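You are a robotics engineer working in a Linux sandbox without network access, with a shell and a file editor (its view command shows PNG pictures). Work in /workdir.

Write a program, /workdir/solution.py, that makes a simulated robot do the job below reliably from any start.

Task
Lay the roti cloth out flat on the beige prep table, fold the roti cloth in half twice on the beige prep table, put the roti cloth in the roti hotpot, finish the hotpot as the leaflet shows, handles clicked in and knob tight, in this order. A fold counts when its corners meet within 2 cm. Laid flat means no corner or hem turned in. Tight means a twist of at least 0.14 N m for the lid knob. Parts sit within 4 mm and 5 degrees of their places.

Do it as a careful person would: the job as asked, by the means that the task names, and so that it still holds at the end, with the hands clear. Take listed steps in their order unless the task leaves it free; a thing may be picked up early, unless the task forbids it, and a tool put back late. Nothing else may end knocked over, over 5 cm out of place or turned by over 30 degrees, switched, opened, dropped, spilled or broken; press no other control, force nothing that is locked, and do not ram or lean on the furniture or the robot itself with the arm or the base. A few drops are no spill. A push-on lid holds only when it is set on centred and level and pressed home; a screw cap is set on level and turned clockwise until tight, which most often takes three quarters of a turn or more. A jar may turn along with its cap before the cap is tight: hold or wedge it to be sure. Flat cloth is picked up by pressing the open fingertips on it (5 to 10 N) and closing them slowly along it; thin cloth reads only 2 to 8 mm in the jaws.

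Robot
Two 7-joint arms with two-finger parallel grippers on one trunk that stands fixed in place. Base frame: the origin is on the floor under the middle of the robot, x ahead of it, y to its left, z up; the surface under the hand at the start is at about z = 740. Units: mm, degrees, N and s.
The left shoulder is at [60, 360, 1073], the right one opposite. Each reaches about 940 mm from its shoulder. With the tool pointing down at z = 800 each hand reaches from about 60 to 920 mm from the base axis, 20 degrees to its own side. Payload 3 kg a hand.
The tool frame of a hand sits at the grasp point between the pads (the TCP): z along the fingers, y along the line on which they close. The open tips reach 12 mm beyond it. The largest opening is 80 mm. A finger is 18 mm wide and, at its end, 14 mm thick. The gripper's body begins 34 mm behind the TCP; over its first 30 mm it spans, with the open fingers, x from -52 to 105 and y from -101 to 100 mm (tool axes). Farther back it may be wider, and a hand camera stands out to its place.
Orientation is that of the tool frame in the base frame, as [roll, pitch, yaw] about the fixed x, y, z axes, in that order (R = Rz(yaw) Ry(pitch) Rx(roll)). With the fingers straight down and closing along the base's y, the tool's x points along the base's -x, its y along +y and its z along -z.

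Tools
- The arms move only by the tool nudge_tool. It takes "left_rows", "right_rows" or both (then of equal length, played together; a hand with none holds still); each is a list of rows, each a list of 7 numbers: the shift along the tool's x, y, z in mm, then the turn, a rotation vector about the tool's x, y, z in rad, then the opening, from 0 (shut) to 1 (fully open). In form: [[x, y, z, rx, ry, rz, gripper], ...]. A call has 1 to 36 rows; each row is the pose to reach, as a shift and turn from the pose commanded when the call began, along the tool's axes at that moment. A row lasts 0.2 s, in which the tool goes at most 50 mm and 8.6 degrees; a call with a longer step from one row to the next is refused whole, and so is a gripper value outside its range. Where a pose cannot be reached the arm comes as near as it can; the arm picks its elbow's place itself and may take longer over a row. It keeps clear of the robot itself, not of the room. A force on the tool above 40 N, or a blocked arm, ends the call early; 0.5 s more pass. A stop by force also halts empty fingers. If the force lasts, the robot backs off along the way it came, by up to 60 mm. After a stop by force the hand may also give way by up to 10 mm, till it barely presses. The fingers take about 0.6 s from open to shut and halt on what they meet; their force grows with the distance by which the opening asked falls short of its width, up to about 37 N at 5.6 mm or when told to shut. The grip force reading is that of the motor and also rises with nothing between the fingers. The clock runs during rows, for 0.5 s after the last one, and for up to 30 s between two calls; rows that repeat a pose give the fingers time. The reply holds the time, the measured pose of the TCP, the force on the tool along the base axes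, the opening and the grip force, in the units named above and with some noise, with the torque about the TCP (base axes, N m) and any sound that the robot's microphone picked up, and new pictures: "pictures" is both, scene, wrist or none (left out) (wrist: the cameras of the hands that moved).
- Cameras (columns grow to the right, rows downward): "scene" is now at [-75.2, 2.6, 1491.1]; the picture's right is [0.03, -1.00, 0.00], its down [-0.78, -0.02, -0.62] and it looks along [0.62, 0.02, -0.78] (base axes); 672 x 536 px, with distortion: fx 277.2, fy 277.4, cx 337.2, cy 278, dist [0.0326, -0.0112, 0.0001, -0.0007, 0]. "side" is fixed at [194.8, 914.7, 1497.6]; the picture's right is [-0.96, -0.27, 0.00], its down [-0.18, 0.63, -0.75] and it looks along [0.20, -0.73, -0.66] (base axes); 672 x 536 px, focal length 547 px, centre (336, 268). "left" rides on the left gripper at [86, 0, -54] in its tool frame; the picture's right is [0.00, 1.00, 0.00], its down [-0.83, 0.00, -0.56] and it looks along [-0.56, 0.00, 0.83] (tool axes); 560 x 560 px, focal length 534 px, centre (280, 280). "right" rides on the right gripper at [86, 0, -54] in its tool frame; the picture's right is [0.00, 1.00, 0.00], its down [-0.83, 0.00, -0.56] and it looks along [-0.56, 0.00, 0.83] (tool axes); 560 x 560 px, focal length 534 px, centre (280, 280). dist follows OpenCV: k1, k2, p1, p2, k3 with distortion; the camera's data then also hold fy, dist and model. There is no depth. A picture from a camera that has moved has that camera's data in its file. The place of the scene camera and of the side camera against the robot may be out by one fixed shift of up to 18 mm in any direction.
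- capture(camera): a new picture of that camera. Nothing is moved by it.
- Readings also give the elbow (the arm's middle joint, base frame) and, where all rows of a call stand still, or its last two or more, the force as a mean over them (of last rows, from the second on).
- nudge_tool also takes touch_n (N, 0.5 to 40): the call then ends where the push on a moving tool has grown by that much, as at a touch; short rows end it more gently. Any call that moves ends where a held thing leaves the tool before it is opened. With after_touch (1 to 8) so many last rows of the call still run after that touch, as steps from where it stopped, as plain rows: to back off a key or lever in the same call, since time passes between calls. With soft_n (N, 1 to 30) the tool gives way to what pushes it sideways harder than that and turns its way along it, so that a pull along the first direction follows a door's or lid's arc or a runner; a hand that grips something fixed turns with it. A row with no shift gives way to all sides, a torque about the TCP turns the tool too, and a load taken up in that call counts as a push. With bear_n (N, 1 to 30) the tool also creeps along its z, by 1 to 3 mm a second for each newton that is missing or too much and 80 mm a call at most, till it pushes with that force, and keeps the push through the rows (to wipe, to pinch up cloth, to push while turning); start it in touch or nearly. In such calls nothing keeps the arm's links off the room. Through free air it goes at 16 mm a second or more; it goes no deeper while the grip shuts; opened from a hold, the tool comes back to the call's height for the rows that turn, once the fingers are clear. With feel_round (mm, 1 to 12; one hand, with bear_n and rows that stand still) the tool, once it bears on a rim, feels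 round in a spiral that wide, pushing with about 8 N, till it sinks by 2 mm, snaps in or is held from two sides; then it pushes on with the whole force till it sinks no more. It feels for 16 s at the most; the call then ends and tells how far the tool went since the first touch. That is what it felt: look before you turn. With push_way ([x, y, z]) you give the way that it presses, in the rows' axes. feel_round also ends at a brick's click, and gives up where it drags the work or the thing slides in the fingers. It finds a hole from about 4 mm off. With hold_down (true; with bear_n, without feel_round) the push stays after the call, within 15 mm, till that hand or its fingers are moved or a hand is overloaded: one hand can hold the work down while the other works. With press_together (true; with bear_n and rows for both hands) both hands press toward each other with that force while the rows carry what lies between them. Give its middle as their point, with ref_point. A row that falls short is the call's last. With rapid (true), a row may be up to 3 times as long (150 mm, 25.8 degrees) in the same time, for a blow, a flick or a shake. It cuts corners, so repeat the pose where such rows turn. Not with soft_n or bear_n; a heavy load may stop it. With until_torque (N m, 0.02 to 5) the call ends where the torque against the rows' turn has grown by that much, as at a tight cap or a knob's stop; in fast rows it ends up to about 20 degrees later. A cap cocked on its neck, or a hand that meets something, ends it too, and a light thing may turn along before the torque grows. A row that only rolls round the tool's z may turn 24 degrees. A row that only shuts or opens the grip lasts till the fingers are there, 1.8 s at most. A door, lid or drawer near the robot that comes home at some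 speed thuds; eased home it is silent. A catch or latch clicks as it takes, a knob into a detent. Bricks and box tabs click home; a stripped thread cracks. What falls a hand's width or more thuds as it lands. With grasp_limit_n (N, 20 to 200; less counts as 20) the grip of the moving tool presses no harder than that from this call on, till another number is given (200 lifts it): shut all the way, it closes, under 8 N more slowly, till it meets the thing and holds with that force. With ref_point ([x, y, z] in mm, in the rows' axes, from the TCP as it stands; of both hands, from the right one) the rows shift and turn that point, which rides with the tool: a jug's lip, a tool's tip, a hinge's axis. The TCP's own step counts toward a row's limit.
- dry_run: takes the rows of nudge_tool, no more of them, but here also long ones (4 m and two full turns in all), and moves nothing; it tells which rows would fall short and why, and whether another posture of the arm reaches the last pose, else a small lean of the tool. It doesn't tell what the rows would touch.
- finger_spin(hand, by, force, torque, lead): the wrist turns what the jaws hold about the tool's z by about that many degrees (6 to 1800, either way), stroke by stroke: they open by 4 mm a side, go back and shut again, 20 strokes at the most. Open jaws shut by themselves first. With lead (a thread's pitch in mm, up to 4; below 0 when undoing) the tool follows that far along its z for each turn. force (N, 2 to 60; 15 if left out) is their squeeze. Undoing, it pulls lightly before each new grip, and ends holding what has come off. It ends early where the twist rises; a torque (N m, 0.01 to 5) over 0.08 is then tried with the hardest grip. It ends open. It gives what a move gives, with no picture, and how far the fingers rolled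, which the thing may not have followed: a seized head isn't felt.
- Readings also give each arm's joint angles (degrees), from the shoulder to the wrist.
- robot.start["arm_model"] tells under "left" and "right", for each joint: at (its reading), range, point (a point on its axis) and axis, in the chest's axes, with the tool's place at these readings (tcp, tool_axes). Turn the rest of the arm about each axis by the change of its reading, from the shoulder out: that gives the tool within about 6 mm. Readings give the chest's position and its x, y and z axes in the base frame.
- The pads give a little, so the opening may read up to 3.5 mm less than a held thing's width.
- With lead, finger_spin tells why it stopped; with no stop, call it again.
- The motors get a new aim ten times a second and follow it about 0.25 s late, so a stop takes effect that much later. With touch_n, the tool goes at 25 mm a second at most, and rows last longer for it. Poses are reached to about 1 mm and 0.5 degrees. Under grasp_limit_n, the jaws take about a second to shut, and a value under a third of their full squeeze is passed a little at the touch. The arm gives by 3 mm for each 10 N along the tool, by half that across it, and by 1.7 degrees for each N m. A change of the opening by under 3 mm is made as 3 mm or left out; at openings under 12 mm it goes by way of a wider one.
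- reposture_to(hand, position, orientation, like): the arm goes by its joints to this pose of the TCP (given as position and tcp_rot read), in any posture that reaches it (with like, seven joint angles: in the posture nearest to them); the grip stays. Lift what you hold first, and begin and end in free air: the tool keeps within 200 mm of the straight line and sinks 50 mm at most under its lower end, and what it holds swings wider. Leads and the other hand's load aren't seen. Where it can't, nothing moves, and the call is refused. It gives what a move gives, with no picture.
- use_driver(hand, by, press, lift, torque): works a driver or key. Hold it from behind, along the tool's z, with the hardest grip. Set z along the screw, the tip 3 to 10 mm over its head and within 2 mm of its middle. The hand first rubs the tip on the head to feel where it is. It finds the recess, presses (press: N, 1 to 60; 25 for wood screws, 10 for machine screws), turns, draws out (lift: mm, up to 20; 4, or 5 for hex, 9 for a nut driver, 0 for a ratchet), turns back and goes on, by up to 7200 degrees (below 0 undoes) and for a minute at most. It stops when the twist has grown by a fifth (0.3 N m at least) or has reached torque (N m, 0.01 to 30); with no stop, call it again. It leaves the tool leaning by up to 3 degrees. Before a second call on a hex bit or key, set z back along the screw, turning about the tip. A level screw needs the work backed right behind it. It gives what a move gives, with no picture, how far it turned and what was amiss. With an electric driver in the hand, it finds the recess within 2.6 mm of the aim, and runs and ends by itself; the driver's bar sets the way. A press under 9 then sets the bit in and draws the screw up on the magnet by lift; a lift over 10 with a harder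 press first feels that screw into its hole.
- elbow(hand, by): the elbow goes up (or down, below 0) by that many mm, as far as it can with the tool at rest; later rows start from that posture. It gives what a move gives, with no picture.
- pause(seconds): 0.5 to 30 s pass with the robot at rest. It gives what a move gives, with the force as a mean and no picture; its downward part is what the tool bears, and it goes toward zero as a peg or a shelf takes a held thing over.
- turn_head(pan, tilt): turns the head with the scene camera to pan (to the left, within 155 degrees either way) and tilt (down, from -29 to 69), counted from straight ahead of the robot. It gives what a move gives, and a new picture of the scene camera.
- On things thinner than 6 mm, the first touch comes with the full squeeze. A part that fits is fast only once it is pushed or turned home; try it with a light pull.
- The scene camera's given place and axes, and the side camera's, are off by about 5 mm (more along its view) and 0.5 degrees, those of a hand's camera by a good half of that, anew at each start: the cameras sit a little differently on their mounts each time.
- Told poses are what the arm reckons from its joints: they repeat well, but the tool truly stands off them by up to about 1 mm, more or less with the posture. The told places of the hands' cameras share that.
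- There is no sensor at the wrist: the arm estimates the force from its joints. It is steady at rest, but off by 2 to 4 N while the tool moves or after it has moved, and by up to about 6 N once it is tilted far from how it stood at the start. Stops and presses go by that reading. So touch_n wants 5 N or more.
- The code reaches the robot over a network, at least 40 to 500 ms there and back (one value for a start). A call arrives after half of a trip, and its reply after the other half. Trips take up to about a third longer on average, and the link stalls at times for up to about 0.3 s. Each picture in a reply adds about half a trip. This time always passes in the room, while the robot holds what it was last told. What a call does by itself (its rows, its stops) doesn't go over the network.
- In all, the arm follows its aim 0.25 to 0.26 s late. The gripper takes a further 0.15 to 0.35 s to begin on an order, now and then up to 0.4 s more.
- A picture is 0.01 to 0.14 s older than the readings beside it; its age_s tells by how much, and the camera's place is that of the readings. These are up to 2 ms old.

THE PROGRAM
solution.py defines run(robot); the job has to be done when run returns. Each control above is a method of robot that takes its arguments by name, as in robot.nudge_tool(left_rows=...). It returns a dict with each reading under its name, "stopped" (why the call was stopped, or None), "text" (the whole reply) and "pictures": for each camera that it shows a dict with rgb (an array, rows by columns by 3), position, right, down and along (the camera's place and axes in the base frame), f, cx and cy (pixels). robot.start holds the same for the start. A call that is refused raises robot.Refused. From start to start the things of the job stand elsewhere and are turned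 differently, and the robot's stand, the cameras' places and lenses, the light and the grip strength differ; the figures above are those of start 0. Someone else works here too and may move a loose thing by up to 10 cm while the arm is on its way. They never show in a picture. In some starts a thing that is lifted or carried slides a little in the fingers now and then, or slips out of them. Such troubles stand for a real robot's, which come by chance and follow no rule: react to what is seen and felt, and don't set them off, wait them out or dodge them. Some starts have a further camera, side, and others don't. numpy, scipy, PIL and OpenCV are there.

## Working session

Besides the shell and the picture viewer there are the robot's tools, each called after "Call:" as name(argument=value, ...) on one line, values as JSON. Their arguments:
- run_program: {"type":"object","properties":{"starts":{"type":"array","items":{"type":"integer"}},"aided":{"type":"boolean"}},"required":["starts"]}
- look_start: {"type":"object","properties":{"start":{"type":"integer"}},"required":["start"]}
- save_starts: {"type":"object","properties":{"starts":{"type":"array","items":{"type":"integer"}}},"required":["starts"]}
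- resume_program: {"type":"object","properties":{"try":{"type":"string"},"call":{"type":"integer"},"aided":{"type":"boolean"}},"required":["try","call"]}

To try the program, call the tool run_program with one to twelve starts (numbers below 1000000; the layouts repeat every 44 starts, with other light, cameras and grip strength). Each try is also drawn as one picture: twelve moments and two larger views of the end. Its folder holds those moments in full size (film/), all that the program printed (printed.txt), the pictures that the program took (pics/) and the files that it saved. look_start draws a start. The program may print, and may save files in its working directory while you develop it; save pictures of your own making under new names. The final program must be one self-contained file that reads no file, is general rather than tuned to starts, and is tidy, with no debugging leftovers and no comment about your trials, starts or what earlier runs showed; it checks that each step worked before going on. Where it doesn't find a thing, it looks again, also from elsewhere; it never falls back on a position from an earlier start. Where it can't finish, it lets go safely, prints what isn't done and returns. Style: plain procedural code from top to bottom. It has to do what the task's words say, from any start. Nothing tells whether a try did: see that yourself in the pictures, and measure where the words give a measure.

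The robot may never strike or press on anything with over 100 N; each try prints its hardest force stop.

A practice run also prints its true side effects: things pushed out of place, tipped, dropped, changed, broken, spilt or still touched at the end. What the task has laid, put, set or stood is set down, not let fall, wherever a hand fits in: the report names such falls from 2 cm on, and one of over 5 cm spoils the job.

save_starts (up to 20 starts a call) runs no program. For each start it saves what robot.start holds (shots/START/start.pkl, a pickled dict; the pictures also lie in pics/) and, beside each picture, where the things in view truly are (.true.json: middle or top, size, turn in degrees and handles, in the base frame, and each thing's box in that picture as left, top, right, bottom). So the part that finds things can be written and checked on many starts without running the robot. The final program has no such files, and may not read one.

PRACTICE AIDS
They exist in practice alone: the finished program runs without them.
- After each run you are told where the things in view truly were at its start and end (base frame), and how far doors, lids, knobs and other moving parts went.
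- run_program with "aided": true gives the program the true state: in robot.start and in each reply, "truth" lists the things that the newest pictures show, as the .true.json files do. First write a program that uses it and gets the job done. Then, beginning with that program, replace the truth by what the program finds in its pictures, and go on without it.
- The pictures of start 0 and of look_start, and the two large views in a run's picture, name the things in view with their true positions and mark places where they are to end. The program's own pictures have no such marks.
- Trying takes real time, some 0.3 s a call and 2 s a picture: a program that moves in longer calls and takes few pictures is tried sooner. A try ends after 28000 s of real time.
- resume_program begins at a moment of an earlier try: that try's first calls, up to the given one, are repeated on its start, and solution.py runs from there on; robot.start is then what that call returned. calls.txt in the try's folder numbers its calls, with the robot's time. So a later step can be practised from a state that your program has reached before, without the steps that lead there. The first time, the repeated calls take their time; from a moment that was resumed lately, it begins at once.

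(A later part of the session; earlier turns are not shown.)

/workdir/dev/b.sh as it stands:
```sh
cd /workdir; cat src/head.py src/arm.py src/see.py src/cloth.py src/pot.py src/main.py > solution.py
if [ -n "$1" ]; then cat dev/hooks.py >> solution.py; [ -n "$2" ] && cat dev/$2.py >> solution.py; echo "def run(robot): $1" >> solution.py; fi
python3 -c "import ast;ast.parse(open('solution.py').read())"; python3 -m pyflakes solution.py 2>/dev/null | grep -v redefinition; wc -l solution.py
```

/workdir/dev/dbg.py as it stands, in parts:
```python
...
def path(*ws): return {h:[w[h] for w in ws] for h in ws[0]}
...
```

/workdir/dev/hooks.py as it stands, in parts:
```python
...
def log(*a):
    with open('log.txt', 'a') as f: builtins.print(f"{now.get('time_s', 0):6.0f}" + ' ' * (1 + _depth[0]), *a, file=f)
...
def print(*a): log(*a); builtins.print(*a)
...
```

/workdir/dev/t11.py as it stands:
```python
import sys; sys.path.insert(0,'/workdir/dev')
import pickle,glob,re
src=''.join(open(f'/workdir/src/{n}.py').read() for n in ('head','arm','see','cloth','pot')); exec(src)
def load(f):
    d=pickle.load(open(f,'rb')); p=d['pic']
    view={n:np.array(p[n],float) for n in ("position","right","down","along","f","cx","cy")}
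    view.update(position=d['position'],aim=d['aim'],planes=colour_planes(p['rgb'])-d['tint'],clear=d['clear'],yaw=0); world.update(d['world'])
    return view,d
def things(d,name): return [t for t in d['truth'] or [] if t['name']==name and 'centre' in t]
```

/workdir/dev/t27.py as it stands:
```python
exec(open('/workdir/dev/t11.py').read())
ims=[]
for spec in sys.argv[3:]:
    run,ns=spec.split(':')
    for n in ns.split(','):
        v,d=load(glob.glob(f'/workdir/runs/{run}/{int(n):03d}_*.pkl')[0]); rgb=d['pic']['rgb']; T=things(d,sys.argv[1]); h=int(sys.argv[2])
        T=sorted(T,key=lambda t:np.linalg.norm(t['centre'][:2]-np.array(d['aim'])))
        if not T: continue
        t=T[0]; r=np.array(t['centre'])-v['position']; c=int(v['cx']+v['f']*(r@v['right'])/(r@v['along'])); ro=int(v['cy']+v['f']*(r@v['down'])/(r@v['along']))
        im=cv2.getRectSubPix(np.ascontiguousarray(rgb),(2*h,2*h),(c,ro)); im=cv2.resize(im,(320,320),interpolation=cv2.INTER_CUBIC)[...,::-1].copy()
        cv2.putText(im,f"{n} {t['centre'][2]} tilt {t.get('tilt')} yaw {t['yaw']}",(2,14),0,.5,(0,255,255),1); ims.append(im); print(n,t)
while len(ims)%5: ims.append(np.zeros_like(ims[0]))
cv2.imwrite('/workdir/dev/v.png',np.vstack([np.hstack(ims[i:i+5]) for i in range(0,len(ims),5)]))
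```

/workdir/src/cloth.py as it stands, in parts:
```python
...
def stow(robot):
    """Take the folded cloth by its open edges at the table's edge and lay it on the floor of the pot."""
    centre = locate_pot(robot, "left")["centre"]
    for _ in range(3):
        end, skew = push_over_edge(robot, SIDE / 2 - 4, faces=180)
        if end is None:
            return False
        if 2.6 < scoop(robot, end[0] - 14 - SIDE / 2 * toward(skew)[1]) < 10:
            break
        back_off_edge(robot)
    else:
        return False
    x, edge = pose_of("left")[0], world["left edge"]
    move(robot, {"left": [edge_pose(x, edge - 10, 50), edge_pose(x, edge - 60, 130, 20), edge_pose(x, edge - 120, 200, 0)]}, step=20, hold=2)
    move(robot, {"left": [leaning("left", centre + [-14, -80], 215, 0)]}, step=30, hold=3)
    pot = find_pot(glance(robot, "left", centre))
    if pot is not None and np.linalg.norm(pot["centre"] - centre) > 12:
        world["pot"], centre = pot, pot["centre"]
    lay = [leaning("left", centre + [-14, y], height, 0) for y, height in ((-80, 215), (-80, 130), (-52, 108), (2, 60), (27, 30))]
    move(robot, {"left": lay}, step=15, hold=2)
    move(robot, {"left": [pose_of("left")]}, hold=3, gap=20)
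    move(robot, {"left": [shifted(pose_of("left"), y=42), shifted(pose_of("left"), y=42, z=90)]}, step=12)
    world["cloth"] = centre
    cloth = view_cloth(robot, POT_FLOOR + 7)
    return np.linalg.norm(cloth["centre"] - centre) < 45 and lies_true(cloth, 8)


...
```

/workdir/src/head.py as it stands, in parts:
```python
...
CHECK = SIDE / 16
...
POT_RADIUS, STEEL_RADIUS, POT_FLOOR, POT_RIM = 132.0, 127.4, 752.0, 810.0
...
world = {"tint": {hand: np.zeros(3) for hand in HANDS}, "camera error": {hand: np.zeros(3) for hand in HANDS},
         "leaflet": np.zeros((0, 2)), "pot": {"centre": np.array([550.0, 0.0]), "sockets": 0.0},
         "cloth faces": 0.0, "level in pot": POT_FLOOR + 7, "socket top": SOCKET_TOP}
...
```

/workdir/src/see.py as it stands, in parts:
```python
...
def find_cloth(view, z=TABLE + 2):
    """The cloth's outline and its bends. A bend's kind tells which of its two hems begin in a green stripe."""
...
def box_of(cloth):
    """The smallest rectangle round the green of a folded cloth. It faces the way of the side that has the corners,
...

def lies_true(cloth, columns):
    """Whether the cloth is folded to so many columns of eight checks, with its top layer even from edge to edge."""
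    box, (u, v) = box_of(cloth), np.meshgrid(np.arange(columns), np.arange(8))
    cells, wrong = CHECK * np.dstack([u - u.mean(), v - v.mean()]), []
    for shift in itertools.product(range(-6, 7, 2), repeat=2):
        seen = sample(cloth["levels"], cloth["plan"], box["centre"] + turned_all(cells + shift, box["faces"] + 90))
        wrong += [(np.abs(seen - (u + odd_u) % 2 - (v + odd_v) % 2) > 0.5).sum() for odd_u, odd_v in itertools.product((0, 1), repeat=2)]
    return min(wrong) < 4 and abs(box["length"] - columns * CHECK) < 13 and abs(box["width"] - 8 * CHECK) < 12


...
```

```bash
cd /workdir; grep -n -B3 -A3 "a=0.19\|a=0.20" runs/089_start34/log.txt | cut -c1-200 | head -30; cat dev/crop.py | head -20
```

```text
68-   331    -> 3.8 gaps 3.8 49.9
69-   342   potglance {centre:[485.3,59.6] sockets:22.2 radius:127.1} {centre:[485.7,61.5] sockets:42.8 radius:127.4}
70-   360   reposture left [-67,45.2,124,138.3,-73.1,72.6,-88.3] [16.5,-24.8,25,143.9,-23.2,36,-118.6]
71:   364   #36 cloth a=0.19 [484,93]  box [156.4,143.4,176.9] ('[[424,164,759],[418,152,760],[420,161,762],[422,163,761]]', 0.27, 768.0) (call 139)
72-   364   -> False gaps 79.7 49.9
73-   364  fold_once (call 139)
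74-   364   spread (call 139)
75:   367    #37 cloth a=0.20 [482,91]  box [144.2,142.4,177.9] ('[[424,164,759],[418,152,760],[420,161,762],[422,163,761]]', 0.27, 768.0) (call 141)
76-   367    shake_out (call 141)
77-   367     pinch {left:[485.7,61.5,771,0,0,0]} 46 (call 141)
78-   392      -> True gaps 5.8 49.9
# crop.py HALF SCALE run:n,n ... raw plan crops around the cloth
exec(open('/workdir/dev/t11.py').read())
half,scale=int(sys.argv[1]),float(sys.argv[2]); ims=[]
for spec in sys.argv[3:]:
    run,ns=spec.split(':')
    for n in ns.split(','):
        v,d=load(glob.glob(f'/workdir/runs/{run}/{int(n):03d}_*.pkl')[0]); t=things(d,'roti cloth'); c=np.array(t[0]['centre'][:2]) if t else v['aim']
        v2=dict(v); v2['planes']=d['pic']['rgb'].astype(np.float32); p=plan_of(v2,757 if np.linalg.norm(c-world['pot']['centre'])<100 else 747)
        im=np.dstack([p['green'],p['blue'],p['light']]).clip(0,255); im=(im*min(255/np.percentile(im,99),2)).clip(0,255).astype(np.uint8); a=(c-p['origin']).round().astype(int)
        im=np.pad(im,((half,half),(half,half),(0,0)))[a[1]:a[1]+2*half,a[0]:a[0]+2*half]
        im=cv2.resize(im.transpose(1,0,2)[::-1,::-1].copy(),None,fx=scale,fy=scale,interpolation=cv2.INTER_CUBIC); cv2.putText(im,f'{run[:3]}_{run[9:]}#{n}',(3,14),0,.5,(255,255,0),1); ims.append(im)
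cols=min(len(ims),int(1700/(2*half*scale))); ims+=[ims[0]*0]*(-len(ims)%cols)
cv2.imwrite('/workdir/dev/v.png',np.vstack([np.hstack(ims[i:i+cols]) for i in range(0,len(ims),cols)])[...,::-1])
```

```bash
cd /workdir; S=""; for s in 0 18 27 28 30 31 32 33 34 35; do n=$(grep -E "cloth a=0\.(1|2[0-2])" runs/089_start$s/log.txt | grep -E "76[0-9]\.0\)|77[0-9]\.0\)" | grep -oP "#\K\d+" | tr '\n' ',' | sed 's/,$//'); S="$S 089_start$s:$n"; done; echo $S; python3 dev/crop.py 150 1.1 089_start0:33 089_start34:36,37 $(echo $S | tr ' ' '\n' | grep -E "start(18|27|28|30|31|33|35)" | sed -E 's/:.*,/:/'); for s in 0 18 27 28 30 31 32 33 34 35; do grep -A3 "scoop" runs/089_start$s/log.txt | grep -B1 -A1 -E "> [34]\.[0-9] gaps" | cut -c1-100 | head -3 | tr '\n' ' '; echo; done
```

```text
089_start0:33 089_start18:32 089_start27:39 089_start28:37 089_start30:31 089_start31:27 089_start32:30 089_start33:32 089_start34:36,37,78 089_start35:28
   316   scoop 427.2 (call 116)    326    -> 3.4 gaps 3.4 50.0    337   potglance {centre:[483.4,-91.5] sockets:78 radius:125.2} {centre:[486.1,-90.1] sockets:77.8 
   254   scoop 440 (call 108)    263    -> 3.2 gaps 3.2 50.0    273   potglance None {centre:[474.1,42.1] sockets:42.8 radius:127.5} 
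   386   scoop 440.4 (call 149)    396    -> 3.4 gaps 3.4 49.9    406   potglance {centre:[539.2,-95.2] sockets:11.5 radius:125} {centre:[539.1,-93.1] sockets:11 r 
   305   scoop 481.2 (call 132)    315    -> 3.4 gaps 3.4 50.3    325   potglance {centre:[503.3,-7.6] sockets:104.2 radius:126.1} {centre:[501.3,-7.3] sockets:103 
   256   scoop 433.8 (call 108)    266    -> 3.3 gaps 3.3 50.5    276   potglance {centre:[455.1,-1.4] sockets:24.2 radius:128.2} {centre:[453,-3] sockets:148.5 ra 
   206   scoop 440.6 (call 90)    215    -> 3.6 gaps 3.6 50.4    225   potglance None {centre:[489.8,-107.2] sockets:98.2 radius:127.4} 
   241   scoop 488.1 (call 103)    251    -> 3.2 gaps 3.2 49.8    261   potglance {centre:[665.9,-54.4] sockets:15.2 radius:126.4} {centre:[668.4,-52.5] sockets:3. 
   285   scoop 478.3 (call 113)    295    -> 3.1 gaps 3.1 49.8    305   potglance None {centre:[630.5,-114.3] sockets:137.8 radius:127.3} 
   321   scoop 431.5 (call 128)    331    -> 3.8 gaps 3.8 49.9    342   potglance {centre:[485.3,59.6] sockets:22.2 radius:127.1} {centre:[485.7,61.5] sockets:42.8 
   229   scoop 439.7 (call 96)    239    -> 3.8 gaps 3.8 49.3    249   potglance {centre:[549.7,-132.4] sockets:175.5 radius:127.2} {centre:[546.5,-131.5] sockets 
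```

View /workdir/dev/v.png

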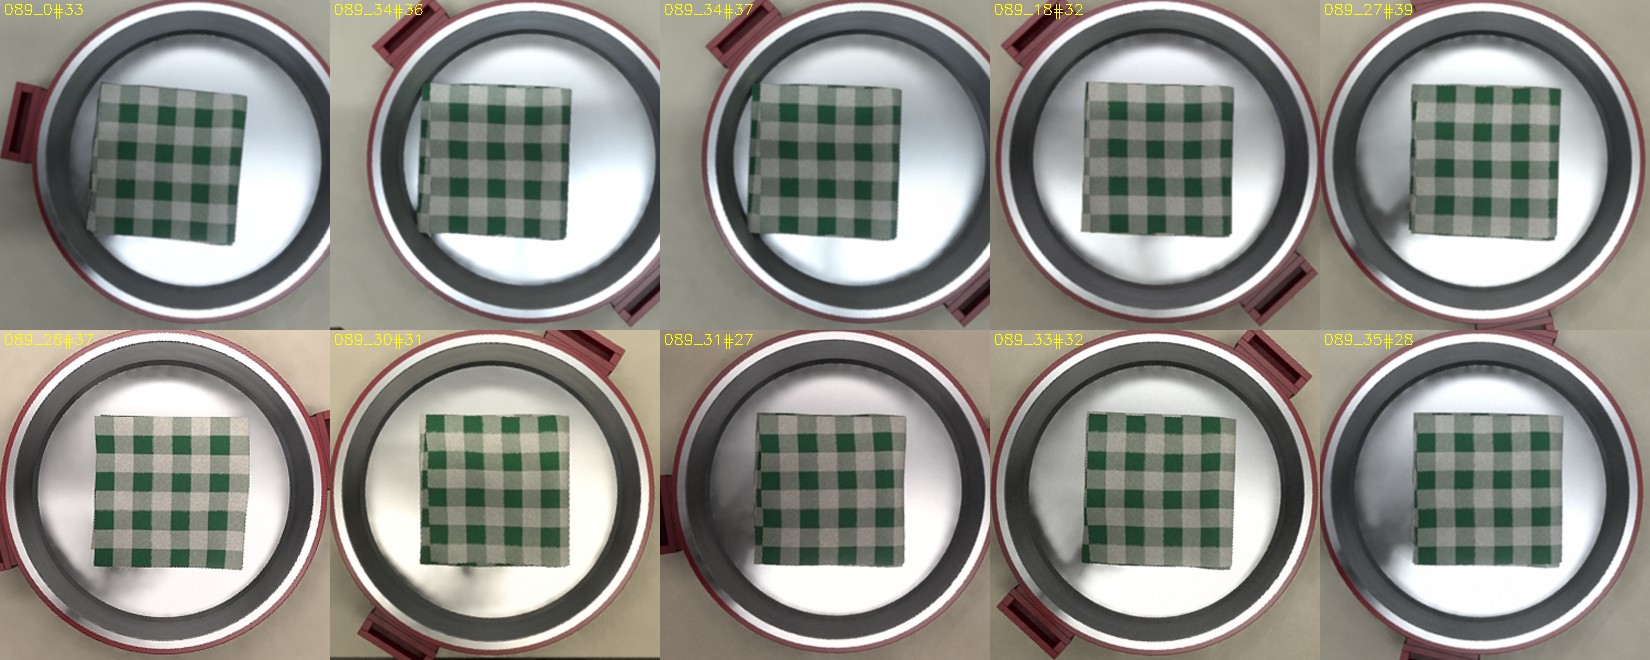

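```bash
cd /workdir; for d in runs/07[089]_* runs/08[0-9]_*; do grep -H -A3 "left hand): the force" $d/log.txt | grep slide | cut -c6-130; done; grep -B3 -A6 "right hand): the force" runs/089_start18/log.txt | cut -c1-140; python3 - <<'E'
import glob,re,numpy as np
R=[]
for d in glob.glob('/workdir/runs/07[89]_*')+glob.glob('/workdir/runs/08[0-9]_*'):
    L=open(d+'/log.txt').read().split('\n')
    for i,l in enumerate(L):
        m=re.search(r'slide \[(.*?)\] \[(.*?)\]',l)
        if m:
            a=np.array(m[1].split(','),float); b=np.array(m[2].split(','),float); R.append((np.hypot(a[0]-60,a[1]-360),np.hypot(b[0]-60,b[1]-360),'the force' in L[i-1]))
R=np.array(R)
for lo,hi in ((300,330),(330,350),(350,380),(380,420),(420,500),(500,800)):
    k=(R[:,0]>=lo)&(R[:,0]<hi); k2=(R[:,1]>=lo)&(R[:,1]<hi); print(lo,hi,k.sum(),R[k,2].sum(),'| end',k2.sum())
E
```

```text
078_start19/log.txt-   161    slide [451,396,-90] [450,628,-90] gap 80 False OFF [451.6,396.6,803.5,-90,0.1,0.2]
078_start19/log.txt-   177    slide [450,397,-90] [450,628,-90] gap 80 True 
079_start21/log.txt-   125    slide [451,435,-90] [408,369,-134] gap 80 True 
089_start0/log.txt-   106    slide [380,385,-16] [470,256,90] gap 80 OFF [380.8,384.3,803.1,-15.6,-0.1,-0.1]
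089_start0/log.txt-   123    slide [380,384,-16] [471,256,90] gap 80 OFF [380.5,384.9,802.7,-16.1,-0.1,-0]
089_start0/log.txt-   152    slide [383,385,-16] [469,258,90] gap 80 
089_start18/log.txt-   107    slide [380,554,-7] [454,402,90] gap 80 
089_start34/log.txt-   166    slide [436,490,-90] [373,434,-134] gap 80 OFF [435.9,490.5,802.5,-90,0,0]
089_start34/log.txt-   183    slide [435,490,-90] [374,433,-134] gap 80 
   385    #46 lid {centre:[469.1,-539.3] top:774.5} ('err', '[-0.9,-0.3]', -29.0)
   389    feel_down [469.1,-539.3,777.5,21.3,0,0] (call 167)
   390     -> 778.6 gaps 79.7 25.3
   390    !! stopped in row 1 (right hand): the force on the tool passed its limit at 40 N (the readings are from after the stop); the comma
   392    -> [471.1,-540.7,778.6,21.1,-0.7,-0.8] gaps 79.7 5.1
   392   carry lid [476.1,44.8,842,89.2,0,0] (call 169)
   400    -> True gaps 79.7 4.8
   400   feel_down [476.1,44.8,832,89.2,0,0] (call 171)
   404    -> 845.6 gaps 79.7 4.8
   404   press_down 8 (call 172)
300 330 4 2.0 | end 3
330 350 0 0.0 | end 2
350 380 7 1.0 | end 5
380 420 100 4.0 | end 67
420 500 126 0.0 | end 157
500 800 90 0.0 | end 93
```

```bash
cd /workdir; python3 - <<'E'
import sys,re; sys.path.insert(0,'/workdir/dev'); from ed import *
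sub('see','def lies_true(cloth, columns):','def lies_true(cloth, columns, slack=6):')
sub('see','range(-6, 7, 2), repeat=2','range(-slack, slack + 1, 2), repeat=2')
sub('see','''    return min(wrong) < 4 and abs(box["length"] - columns * CHECK) < 13 and abs(box["width"] - 8 * CHECK) < 12''','''    return min(wrong) < 4 and max(abs(box["length"] - columns * CHECK), abs(box["width"] - 8 * CHECK)) < 2 * slack + 1''')
sub('cloth','''< 45 and lies_true(cloth, 8)''','''< 50 and lies_true(cloth, 8, slack=12)''')
sub('cloth','''((-80, 215), (-80, 130), (-52, 108), (2, 60), (27, 30))''','''((-80, 215), (-80, 130), (-53, 108), (-1, 60), (23, 30))''')
E
cat > dev/t29.py <<'E'
exec(open('/workdir/dev/t11.py').read())
for d in sorted(glob.glob('/workdir/runs/07[0289]_*')+glob.glob('/workdir/runs/089_*')):
    for l in open(d+'/log.txt'):
        m=re.search(r'#(\d+) cloth a=0\.(1\d|2[0-4])',l)
        if not m: continue
        v,dd=load(glob.glob(f'{d}/{int(m[1]):03d}_*.pkl')[0]); t=things(dd,'roti cloth')
        if not t or np.linalg.norm(t[0]['centre'][:2]-world['pot']['centre'])>60: continue
        world['cloth faces']=180; c=find_cloth(v,POT_FLOOR+7); C=np.array(t[0]['own_corners']); b=box_of(c)
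        print(d[14:],m[1],lies_true(c,8),lies_true(c,8,12),int(cdist(C,C).max()),int(b['length']),int(b['width']),(t[0]['centre'][:2]-world['pot']['centre']).round(),t[0]['top_z'])
E
python3 dev/t29.py 2>&1 | cut -c1-90; sh dev/b.sh "dev(robot, assembly)" x4
```

```text
070_start11 22 True True 11 131 136 [-3.  5.] 768.0
070_start22 42 False False 76 134 134 [-3.  5.] 788.0
070_start29 26 True True 5 133 134 [-4. -4.] 769.0
070_start3 23 False False 29 138 137 [-2.  3.] 770.0
070_start4 22 True True 11 135 137 [-4.  9.] 769.0
070_start5 24 True True 13 133 136 [-4. 10.] 768.0
070_start7 20 True True 9 133 136 [-2.  0.] 767.0
072_start13 28 True True 8 134 135 [-5.  3.] 767.0
072_start16 31 True True 12 135 134 [-2. -3.] 767.0
072_start22 35 False False 72 144 141 [  2. -11.] 794.0
072_start24 29 True True 14 135 133 [-4.  3.] 768.0
072_start3 46 True True 16 138 136 [-2. -3.] 768.0
072_start6 32 True True 8 132 133 [-4. -3.] 766.0
078_start1 36 False False 39 146 146 [-1. 22.] 779.0
078_start1 58 True True 19 134 136 [-1.  8.] 770.0
078_start10 29 True True 18 137 139 [-2.  3.] 774.0
078_start12 29 True True 10 137 134 [-5.  1.] 763.0
078_start17 43 False False 27 140 137 [0. 0.] 773.0
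078_start17 44 False False 27 140 138 [0. 0.] 773.0
078_start17 64 True True 10 136 137 [-1. -2.] 764.0
078_start19 31 True True 7 135 139 [-3. -2.] 769.0
078_start2 35 True True 14 135 139 [-2.  7.] 773.0
078_start22 29 False False 26 136 138 [-2.  7.] 775.0
078_start22 30 False False 26 136 138 [-2.  7.] 775.0
078_start22 72 True True 5 137 135 [-1. -2.] 764.0
078_start24 34 True True 20 133 137 [-1.  8.] 769.0
078_start8 31 True True 7 133 134 [-1. -3.] 766.0
078_start9 27 True True 11 136 141 [-8. -3.] 770.0
079_start1 34 True True 14 131 137 [-1.  9.] 768.0
079_start10 30 True True 8 133 134 [-2.  3.] 767.0
079_start14 31 True True 11 133 137 [-1. -1.] 770.0
079_start15 28 True True 8 133 137 [-3. -3.] 767.0
079_start21 31 True True 10 134 139 [-4.  0.] 767.0
079_start23 28 True True 11 132 135 [-5. -2.] 768.0
079_start25 30 True True 7 135 135 [-1. -3.] 768.0
079_start26 42 True True 14 134 138 [-3.  2.] 769.0
089_start0 33 True True 13 134 135 [-4. 28.] 768.0
089_start18 32 True True 10 130 135 [-4.  4.] 768.0
089_start27 39 True True 6 134 137 [-3. -3.] 767.0
089_start28 37 True True 15 139 137 [-2. -1.] 773.0
089_start30 31 True True 11 133 138 [-2. -3.] 768.0
089_start31 27 True True 8 134 136 [-5. 10.] 766.0
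089_start32 30 True True 14 132 138 [-3.  4.] 769.0
089_start33 32 True True 9 135 136 [-2.  0.] 770.0
089_start34 36 False False 13 156 143 [-5. 32.] 768.0
089_start34 37 True True 13 138 137 [-5. 32.] 768.0
089_start34 78 True True 15 133 135 [-3.  4.] 768.0
089_start35 28 True True 8 132 137 [-3. -4.] 765.0
1323 solution.py
```

```bash
cd /workdir; sed -i 's/lies_true(c,8,12)/lies_true(c,8,16)/' dev/t29.py; python3 dev/t29.py 2>&1 | grep False | cut -c1-90
```

```text
070_start22 42 False False 76 134 134 [-3.  5.] 788.0
070_start3 23 False False 29 138 137 [-2.  3.] 770.0
072_start22 35 False False 72 144 141 [  2. -11.] 794.0
078_start1 36 False False 39 146 146 [-1. 22.] 779.0
078_start17 43 False False 27 140 137 [0. 0.] 773.0
078_start17 44 False False 27 140 138 [0. 0.] 773.0
078_start22 29 False False 26 136 138 [-2.  7.] 775.0
078_start22 30 False False 26 136 138 [-2.  7.] 775.0
089_start34 36 False False 13 156 143 [-5. 32.] 768.0
```

Call:
run_program(starts=[32,16,20], aided=true)

```text
start 32: the program ran to its end; ended at 126 s after 65 calls; force stops 0; side effects: none; picture: runs/090_start32/film.png
truly, at the start (base frame, mm): roti cloth middle [697.0, 165.0, 756.0], its own corners [[602.0, 154.0, 741.0], [646.0, 206.0, 741.0], [821.0, 233.0, 741.0], [778.0, 165.0, 762.0]], 29% lying open; beige prep table top [795.0, -130.0, 740.0], turned -90.0 degrees; roti hotpot top [667.0, -51.0, 752.0], turned -86.0 degrees; roti hotpot middle [667.0, -51.0, 775.0], turned -86.0 degrees; hotpot lid middle [585.0, -628.0, 758.0], turned 45.0 degrees; lid knob middle [542.0, -330.0, 758.0], turned -83.0 degrees; hotpot handle middle [590.0, -325.0, 778.0], turned -83.0 degrees; hotpot handle middle [653.0, -317.0, 778.0], turned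 -83.0 degrees; handle tray middle [602.0, -323.0, 750.0], turned -83.0 degrees
truly, at the end (base frame, mm): roti cloth middle [697.0, 165.0, 756.0], its own corners [[602.0, 154.0, 741.0], [646.0, 206.0, 741.0], [821.0, 233.0, 741.0], [778.0, 165.0, 762.0]], 29% lying open; beige prep table top [795.0, -130.0, 740.0], turned -90.0 degrees; roti hotpot top [637.0, -64.0, 752.0], turned -86.0 degrees; roti hotpot middle [637.0, -64.0, 775.0], turned -86.0 degrees; hotpot lid middle [585.0, -628.0, 758.0], turned 45.0 degrees; lid knob middle [542.0, -330.0, 758.0], turned -83.0 degrees; hotpot handle middle [488.0, -76.0, 813.0], turned -86.0 degrees; hotpot handle middle [626.0, -321.0, 766.0], turned -83.0 degrees
GiveUp the handle is not to be seen

start 16: the program ran to its end; ended at 182 s after 93 calls; force stops 0; side effects: none; picture: runs/090_start16/film.png
truly, at the start (base frame, mm): roti cloth middle [696.0, 237.0, 755.0], its own corners [[586.0, 251.0, 741.0], [689.0, 285.0, 741.0], [826.0, 284.0, 741.0], [729.0, 120.0, 741.0]], 35% lying open; beige prep table top [795.0, -80.0, 740.0], turned -90.0 degrees; roti hotpot top [617.0, 20.0, 752.0], turned 145.0 degrees; roti hotpot middle [617.0, 20.0, 775.0], turned 145.0 degrees; hotpot lid middle [625.0, -594.0, 758.0], turned -160.0 degrees; lid knob middle [536.0, -298.0, 758.0], turned -90.0 degrees; hotpot handle middle [584.0, -298.0, 778.0], turned -90.0 degrees; hotpot handle middle [648.0, -299.0, 778.0], turned -90.0 degrees; handle tray middle [596.0, -298.0, 750.0], turned -90.0 degrees
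truly, at the end (base frame, mm): roti cloth middle [696.0, 237.0, 755.0], its own corners [[586.0, 251.0, 741.0], [689.0, 285.0, 741.0], [826.0, 284.0, 741.0], [729.0, 120.0, 741.0]], 35% lying open; roti hotpot top [598.0, 5.0, 752.0], turned 145.0 degrees; roti hotpot middle [598.0, 5.0, 775.0], turned 145.0 degrees; hotpot lid middle [586.0, -34.0, 836.0], turned -116.0 degrees; lid knob middle [536.0, -298.0, 758.0], turned -90.0 degrees; hotpot handle middle [513.0, -117.0, 813.0], turned -35.0 degrees; hotpot handle middle [682.0, 128.0, 813.0], turned -34.0 degrees
GiveUp the lid is not to be seen

start 20: the program ran to its end; ended at 257 s after 130 calls; force stops 0; side effects: none; picture: runs/090_start20/film.png
truly, at the start (base frame, mm): roti cloth middle [582.0, 149.0, 756.0], its own corners [[505.0, 175.0, 741.0], [591.0, 188.0, 741.0], [735.0, 135.0, 741.0], [645.0, 172.0, 750.0]], 26% lying open; beige prep table top [795.0, -130.0, 740.0], turned -90.0 degrees; roti hotpot top [620.0, -54.0, 752.0], turned 111.0 degrees; roti hotpot middle [620.0, -54.0, 775.0], turned 111.0 degrees; hotpot lid middle [565.0, -646.0, 758.0], turned 50.0 degrees; lid knob middle [514.0, -337.0, 758.0], turned -95.0 degrees; hotpot handle middle [562.0, -342.0, 778.0], turned -95.0 degrees; hotpot handle middle [626.0, -348.0, 778.0], turned -95.0 degrees; handle tray middle [574.0, -343.0, 750.0], turned -95.0 degrees; hotpot leaflet middle [957.0, 45.0, 873.0], turned -86.0 degrees
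truly, at the end (base frame, mm): roti cloth middle [582.0, 149.0, 756.0], its own corners [[505.0, 175.0, 741.0], [591.0, 188.0, 741.0], [735.0, 135.0, 741.0], [645.0, 172.0, 750.0]], 26% lying open; roti hotpot middle [625.0, -53.0, 775.0], turned 111.0 degrees; hotpot lid middle [627.0, -52.0, 821.0], turned 86.0 degrees; lid knob middle [627.0, -52.0, 845.0], turned -59.0 degrees; hotpot handle middle [486.0, -107.0, 813.0], turned -69.0 degrees; hotpot handle middle [764.0, 2.0, 813.0], turned -68.0 degrees; handle tray middle [574.0, -343.0, 750.0], turned -95.0 degrees
```

```bash
cd /workdir; for s in 32 16; do tail -22 runs/090_start$s/log.txt | cut -c1-170; echo; done; python3 dev/t27.py 'hotpot handle' 110 090_start32:$(ls runs/090_start32/*.pkl | sed -n '9,18p' | sed -E 's/.*\/0*([0-9]+)_.*/\1/' | tr '\n' ',' | sed 's/,$//') | cut -c1-200
```

```text
    41    -> [654.8,-316.6,801.4,97.3,-0.4,-0.2] gaps 80.0 11.4
    41   carry handle [520.1,-60.9,837,94,0,0] (call 21)
    41    !! stopped in row 5 (right hand): the held thing left the tool; the commanded pose is now the measured one (call 22)
    43    -> False gaps 80.0 0.0
    50   #9 hotpot {centre:[668.8,-50.7] sockets:4 radius:127.4} ('err', '[1.8,0.3]', -86.0)
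    50   take handle [655.3,-316.1] (call 26)
    55    #11 handle {centre:[590.6,-324.1] top:802 heading:96.9} ('err', '[1.6,0.9]', -83.0)
    59    feel_down [590.6,-324.1,796,96.9,0,0] (call 31)
    61     -> 795.8 gaps 80.0 35.6
    62    -> [590.9,-324,795.9,96.8,0,0] gaps 80.0 11.2
    62   carry handle [520.2,-61.1,837,94,0,0] (call 33)
    68    -> True gaps 80.0 11.2
    68   feel_down [520.2,-61.1,827,94,0,0] (call 35)
    71    -> 832.7 gaps 80.0 11.2
    71   press_down 24 (call 36)
    71    !! heard: snap (call 37)
    74    -> 831 gaps 80.0 11.2
    84   #12 hotpot {centre:[638,-64] sockets:4.5 radius:127.5} ('err', '[1,0]', -86.0)
    84   take handle [623.3,-321.4] (call 42)
    98    reposture right [-23,-39.4,51.3,150.2,-3.7,65.9,-74.7] [24,-24.5,7.4,148.8,-28.9,73.4,-51.9]
   126  GiveUp the handle is not to be seen
   126  END cpu 8 {left:[0,0,0] right:[0.2,-1.3,2.9]}

    90   take lid [622.1,-580.2] (call 45)
    96    #14 lid {centre:[624.3,-593.3] top:776.3} ('err', '[-0.7,0.7]', -160.0)
   101    feel_down [624.3,-593.3,779.3,22.5,0,0] (call 50)
   103     -> 778.5 gaps 80.2 25.5
   104    -> [624.6,-593.4,778.6,22.6,-0.1,-0] gaps 80.2 4.9
   104   carry lid [597.5,5.3,842,79.2,0,0] (call 52)
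   104    !! stopped in row 5 (right hand): the held thing left the tool; the commanded pose is now the measured one (call 53)
   106    -> False gaps 80.2 0.0
   115   #15 hotpot {centre:[597.6,4.9] sockets:55.8 radius:127.5} ('err', '[-0.4,-0.1]', 145.0)
   115   take lid [624.1,-593.4] (call 57)
   119    #16 lid {centre:[622.4,-589.4] top:776} ('err', '[-0.6,-0.4]', -160.0)
   125    feel_down [622.4,-589.4,779,22.8,0,0] (call 60)
   126     -> 779.1 gaps 80.2 24.7
   128    -> [622.4,-589.3,779.2,23,0.2,-0.1] gaps 80.2 4.9
   128   carry lid [597.6,4.9,842,79.2,0,0] (call 62)
   130    !! stopped in row 23 (right hand): the held thing left the tool; the commanded pose is now the measured one (call 64)
   135    -> False gaps 80.2 0.0
   144   reposture right [-56.3,17.1,91,128.5,-48.8,23.4,-139.3] [22.8,-1,11.2,132,-10,15.2,-166.6]
   147   #17 hotpot {centre:[596.9,5.1] sockets:96.2 radius:127.5} ('err', '[-1.1,0.1]', 145.0)
   147   take lid [598.4,-26.4] (call 69)
   182  GiveUp the lid is not to be seen
   182  END cpu 14 {left:[0,0,0] right:[2.2,2.8,4.5]}

9 {'name': 'hotpot handle', 'centre': [626.0, -321.0, 768.0], 'size': [68.0, 14.0, 62.0], 'yaw': -83.0, 'tilt': 82, 'foot_top_z': [757.0, 779.0]}
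10 {'name': 'hotpot handle', 'centre': [626.0, -321.0, 768.0], 'size': [68.0, 14.0, 62.0], 'yaw': -83.0, 'tilt': 82, 'foot_top_z': [757.0, 779.0]}
11 {'name': 'hotpot handle', 'centre': [589.0, -325.0, 778.0], 'size': [68.0, 14.0, 62.0], 'yaw': -83.0, 'tilt': 0, 'foot_top_z': [747.0, 809.0]}
12 {'name': 'hotpot handle', 'centre': [488.0, -76.0, 813.0], 'size': [68.0, 14.0, 62.0], 'yaw': -86.0, 'tilt': 0, 'foot_top_z': [782.0, 844.0]}
13 {'name': 'hotpot handle', 'centre': [626.0, -321.0, 766.0], 'size': [68.0, 14.0, 62.0], 'yaw': -83.0, 'tilt': 88, 'foot_top_z': [758.0, 774.0]}
14 {'name': 'hotpot handle', 'centre': [626.0, -321.0, 766.0], 'size': [68.0, 14.0, 62.0], 'yaw': -83.0, 'tilt': 88, 'foot_top_z': [758.0, 774.0]}
15 {'name': 'hotpot handle', 'centre': [626.0, -321.0, 766.0], 'size': [68.0, 14.0, 62.0], 'yaw': -83.0, 'tilt': 88, 'foot_top_z': [758.0, 774.0]}
16 {'name': 'hotpot handle', 'centre': [488.0, -76.0, 813.0], 'size': [68.0, 14.0, 62.0], 'yaw': -86.0, 'tilt': 0, 'foot_top_z': [782.0, 844.0]}
17 {'name': 'hotpot handle', 'centre': [626.0, -321.0, 766.0], 'size': [68.0, 14.0, 62.0], 'yaw': -83.0, 'tilt': 88, 'foot_top_z': [758.0, 774.0]}
18 {'name': 'hotpot handle', 'centre': [626.0, -321.0, 766.0], 'size': [68.0, 14.0, 62.0], 'yaw': -83.0, 'tilt': 88, 'foot_top_z': [758.0, 774.0]}
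```

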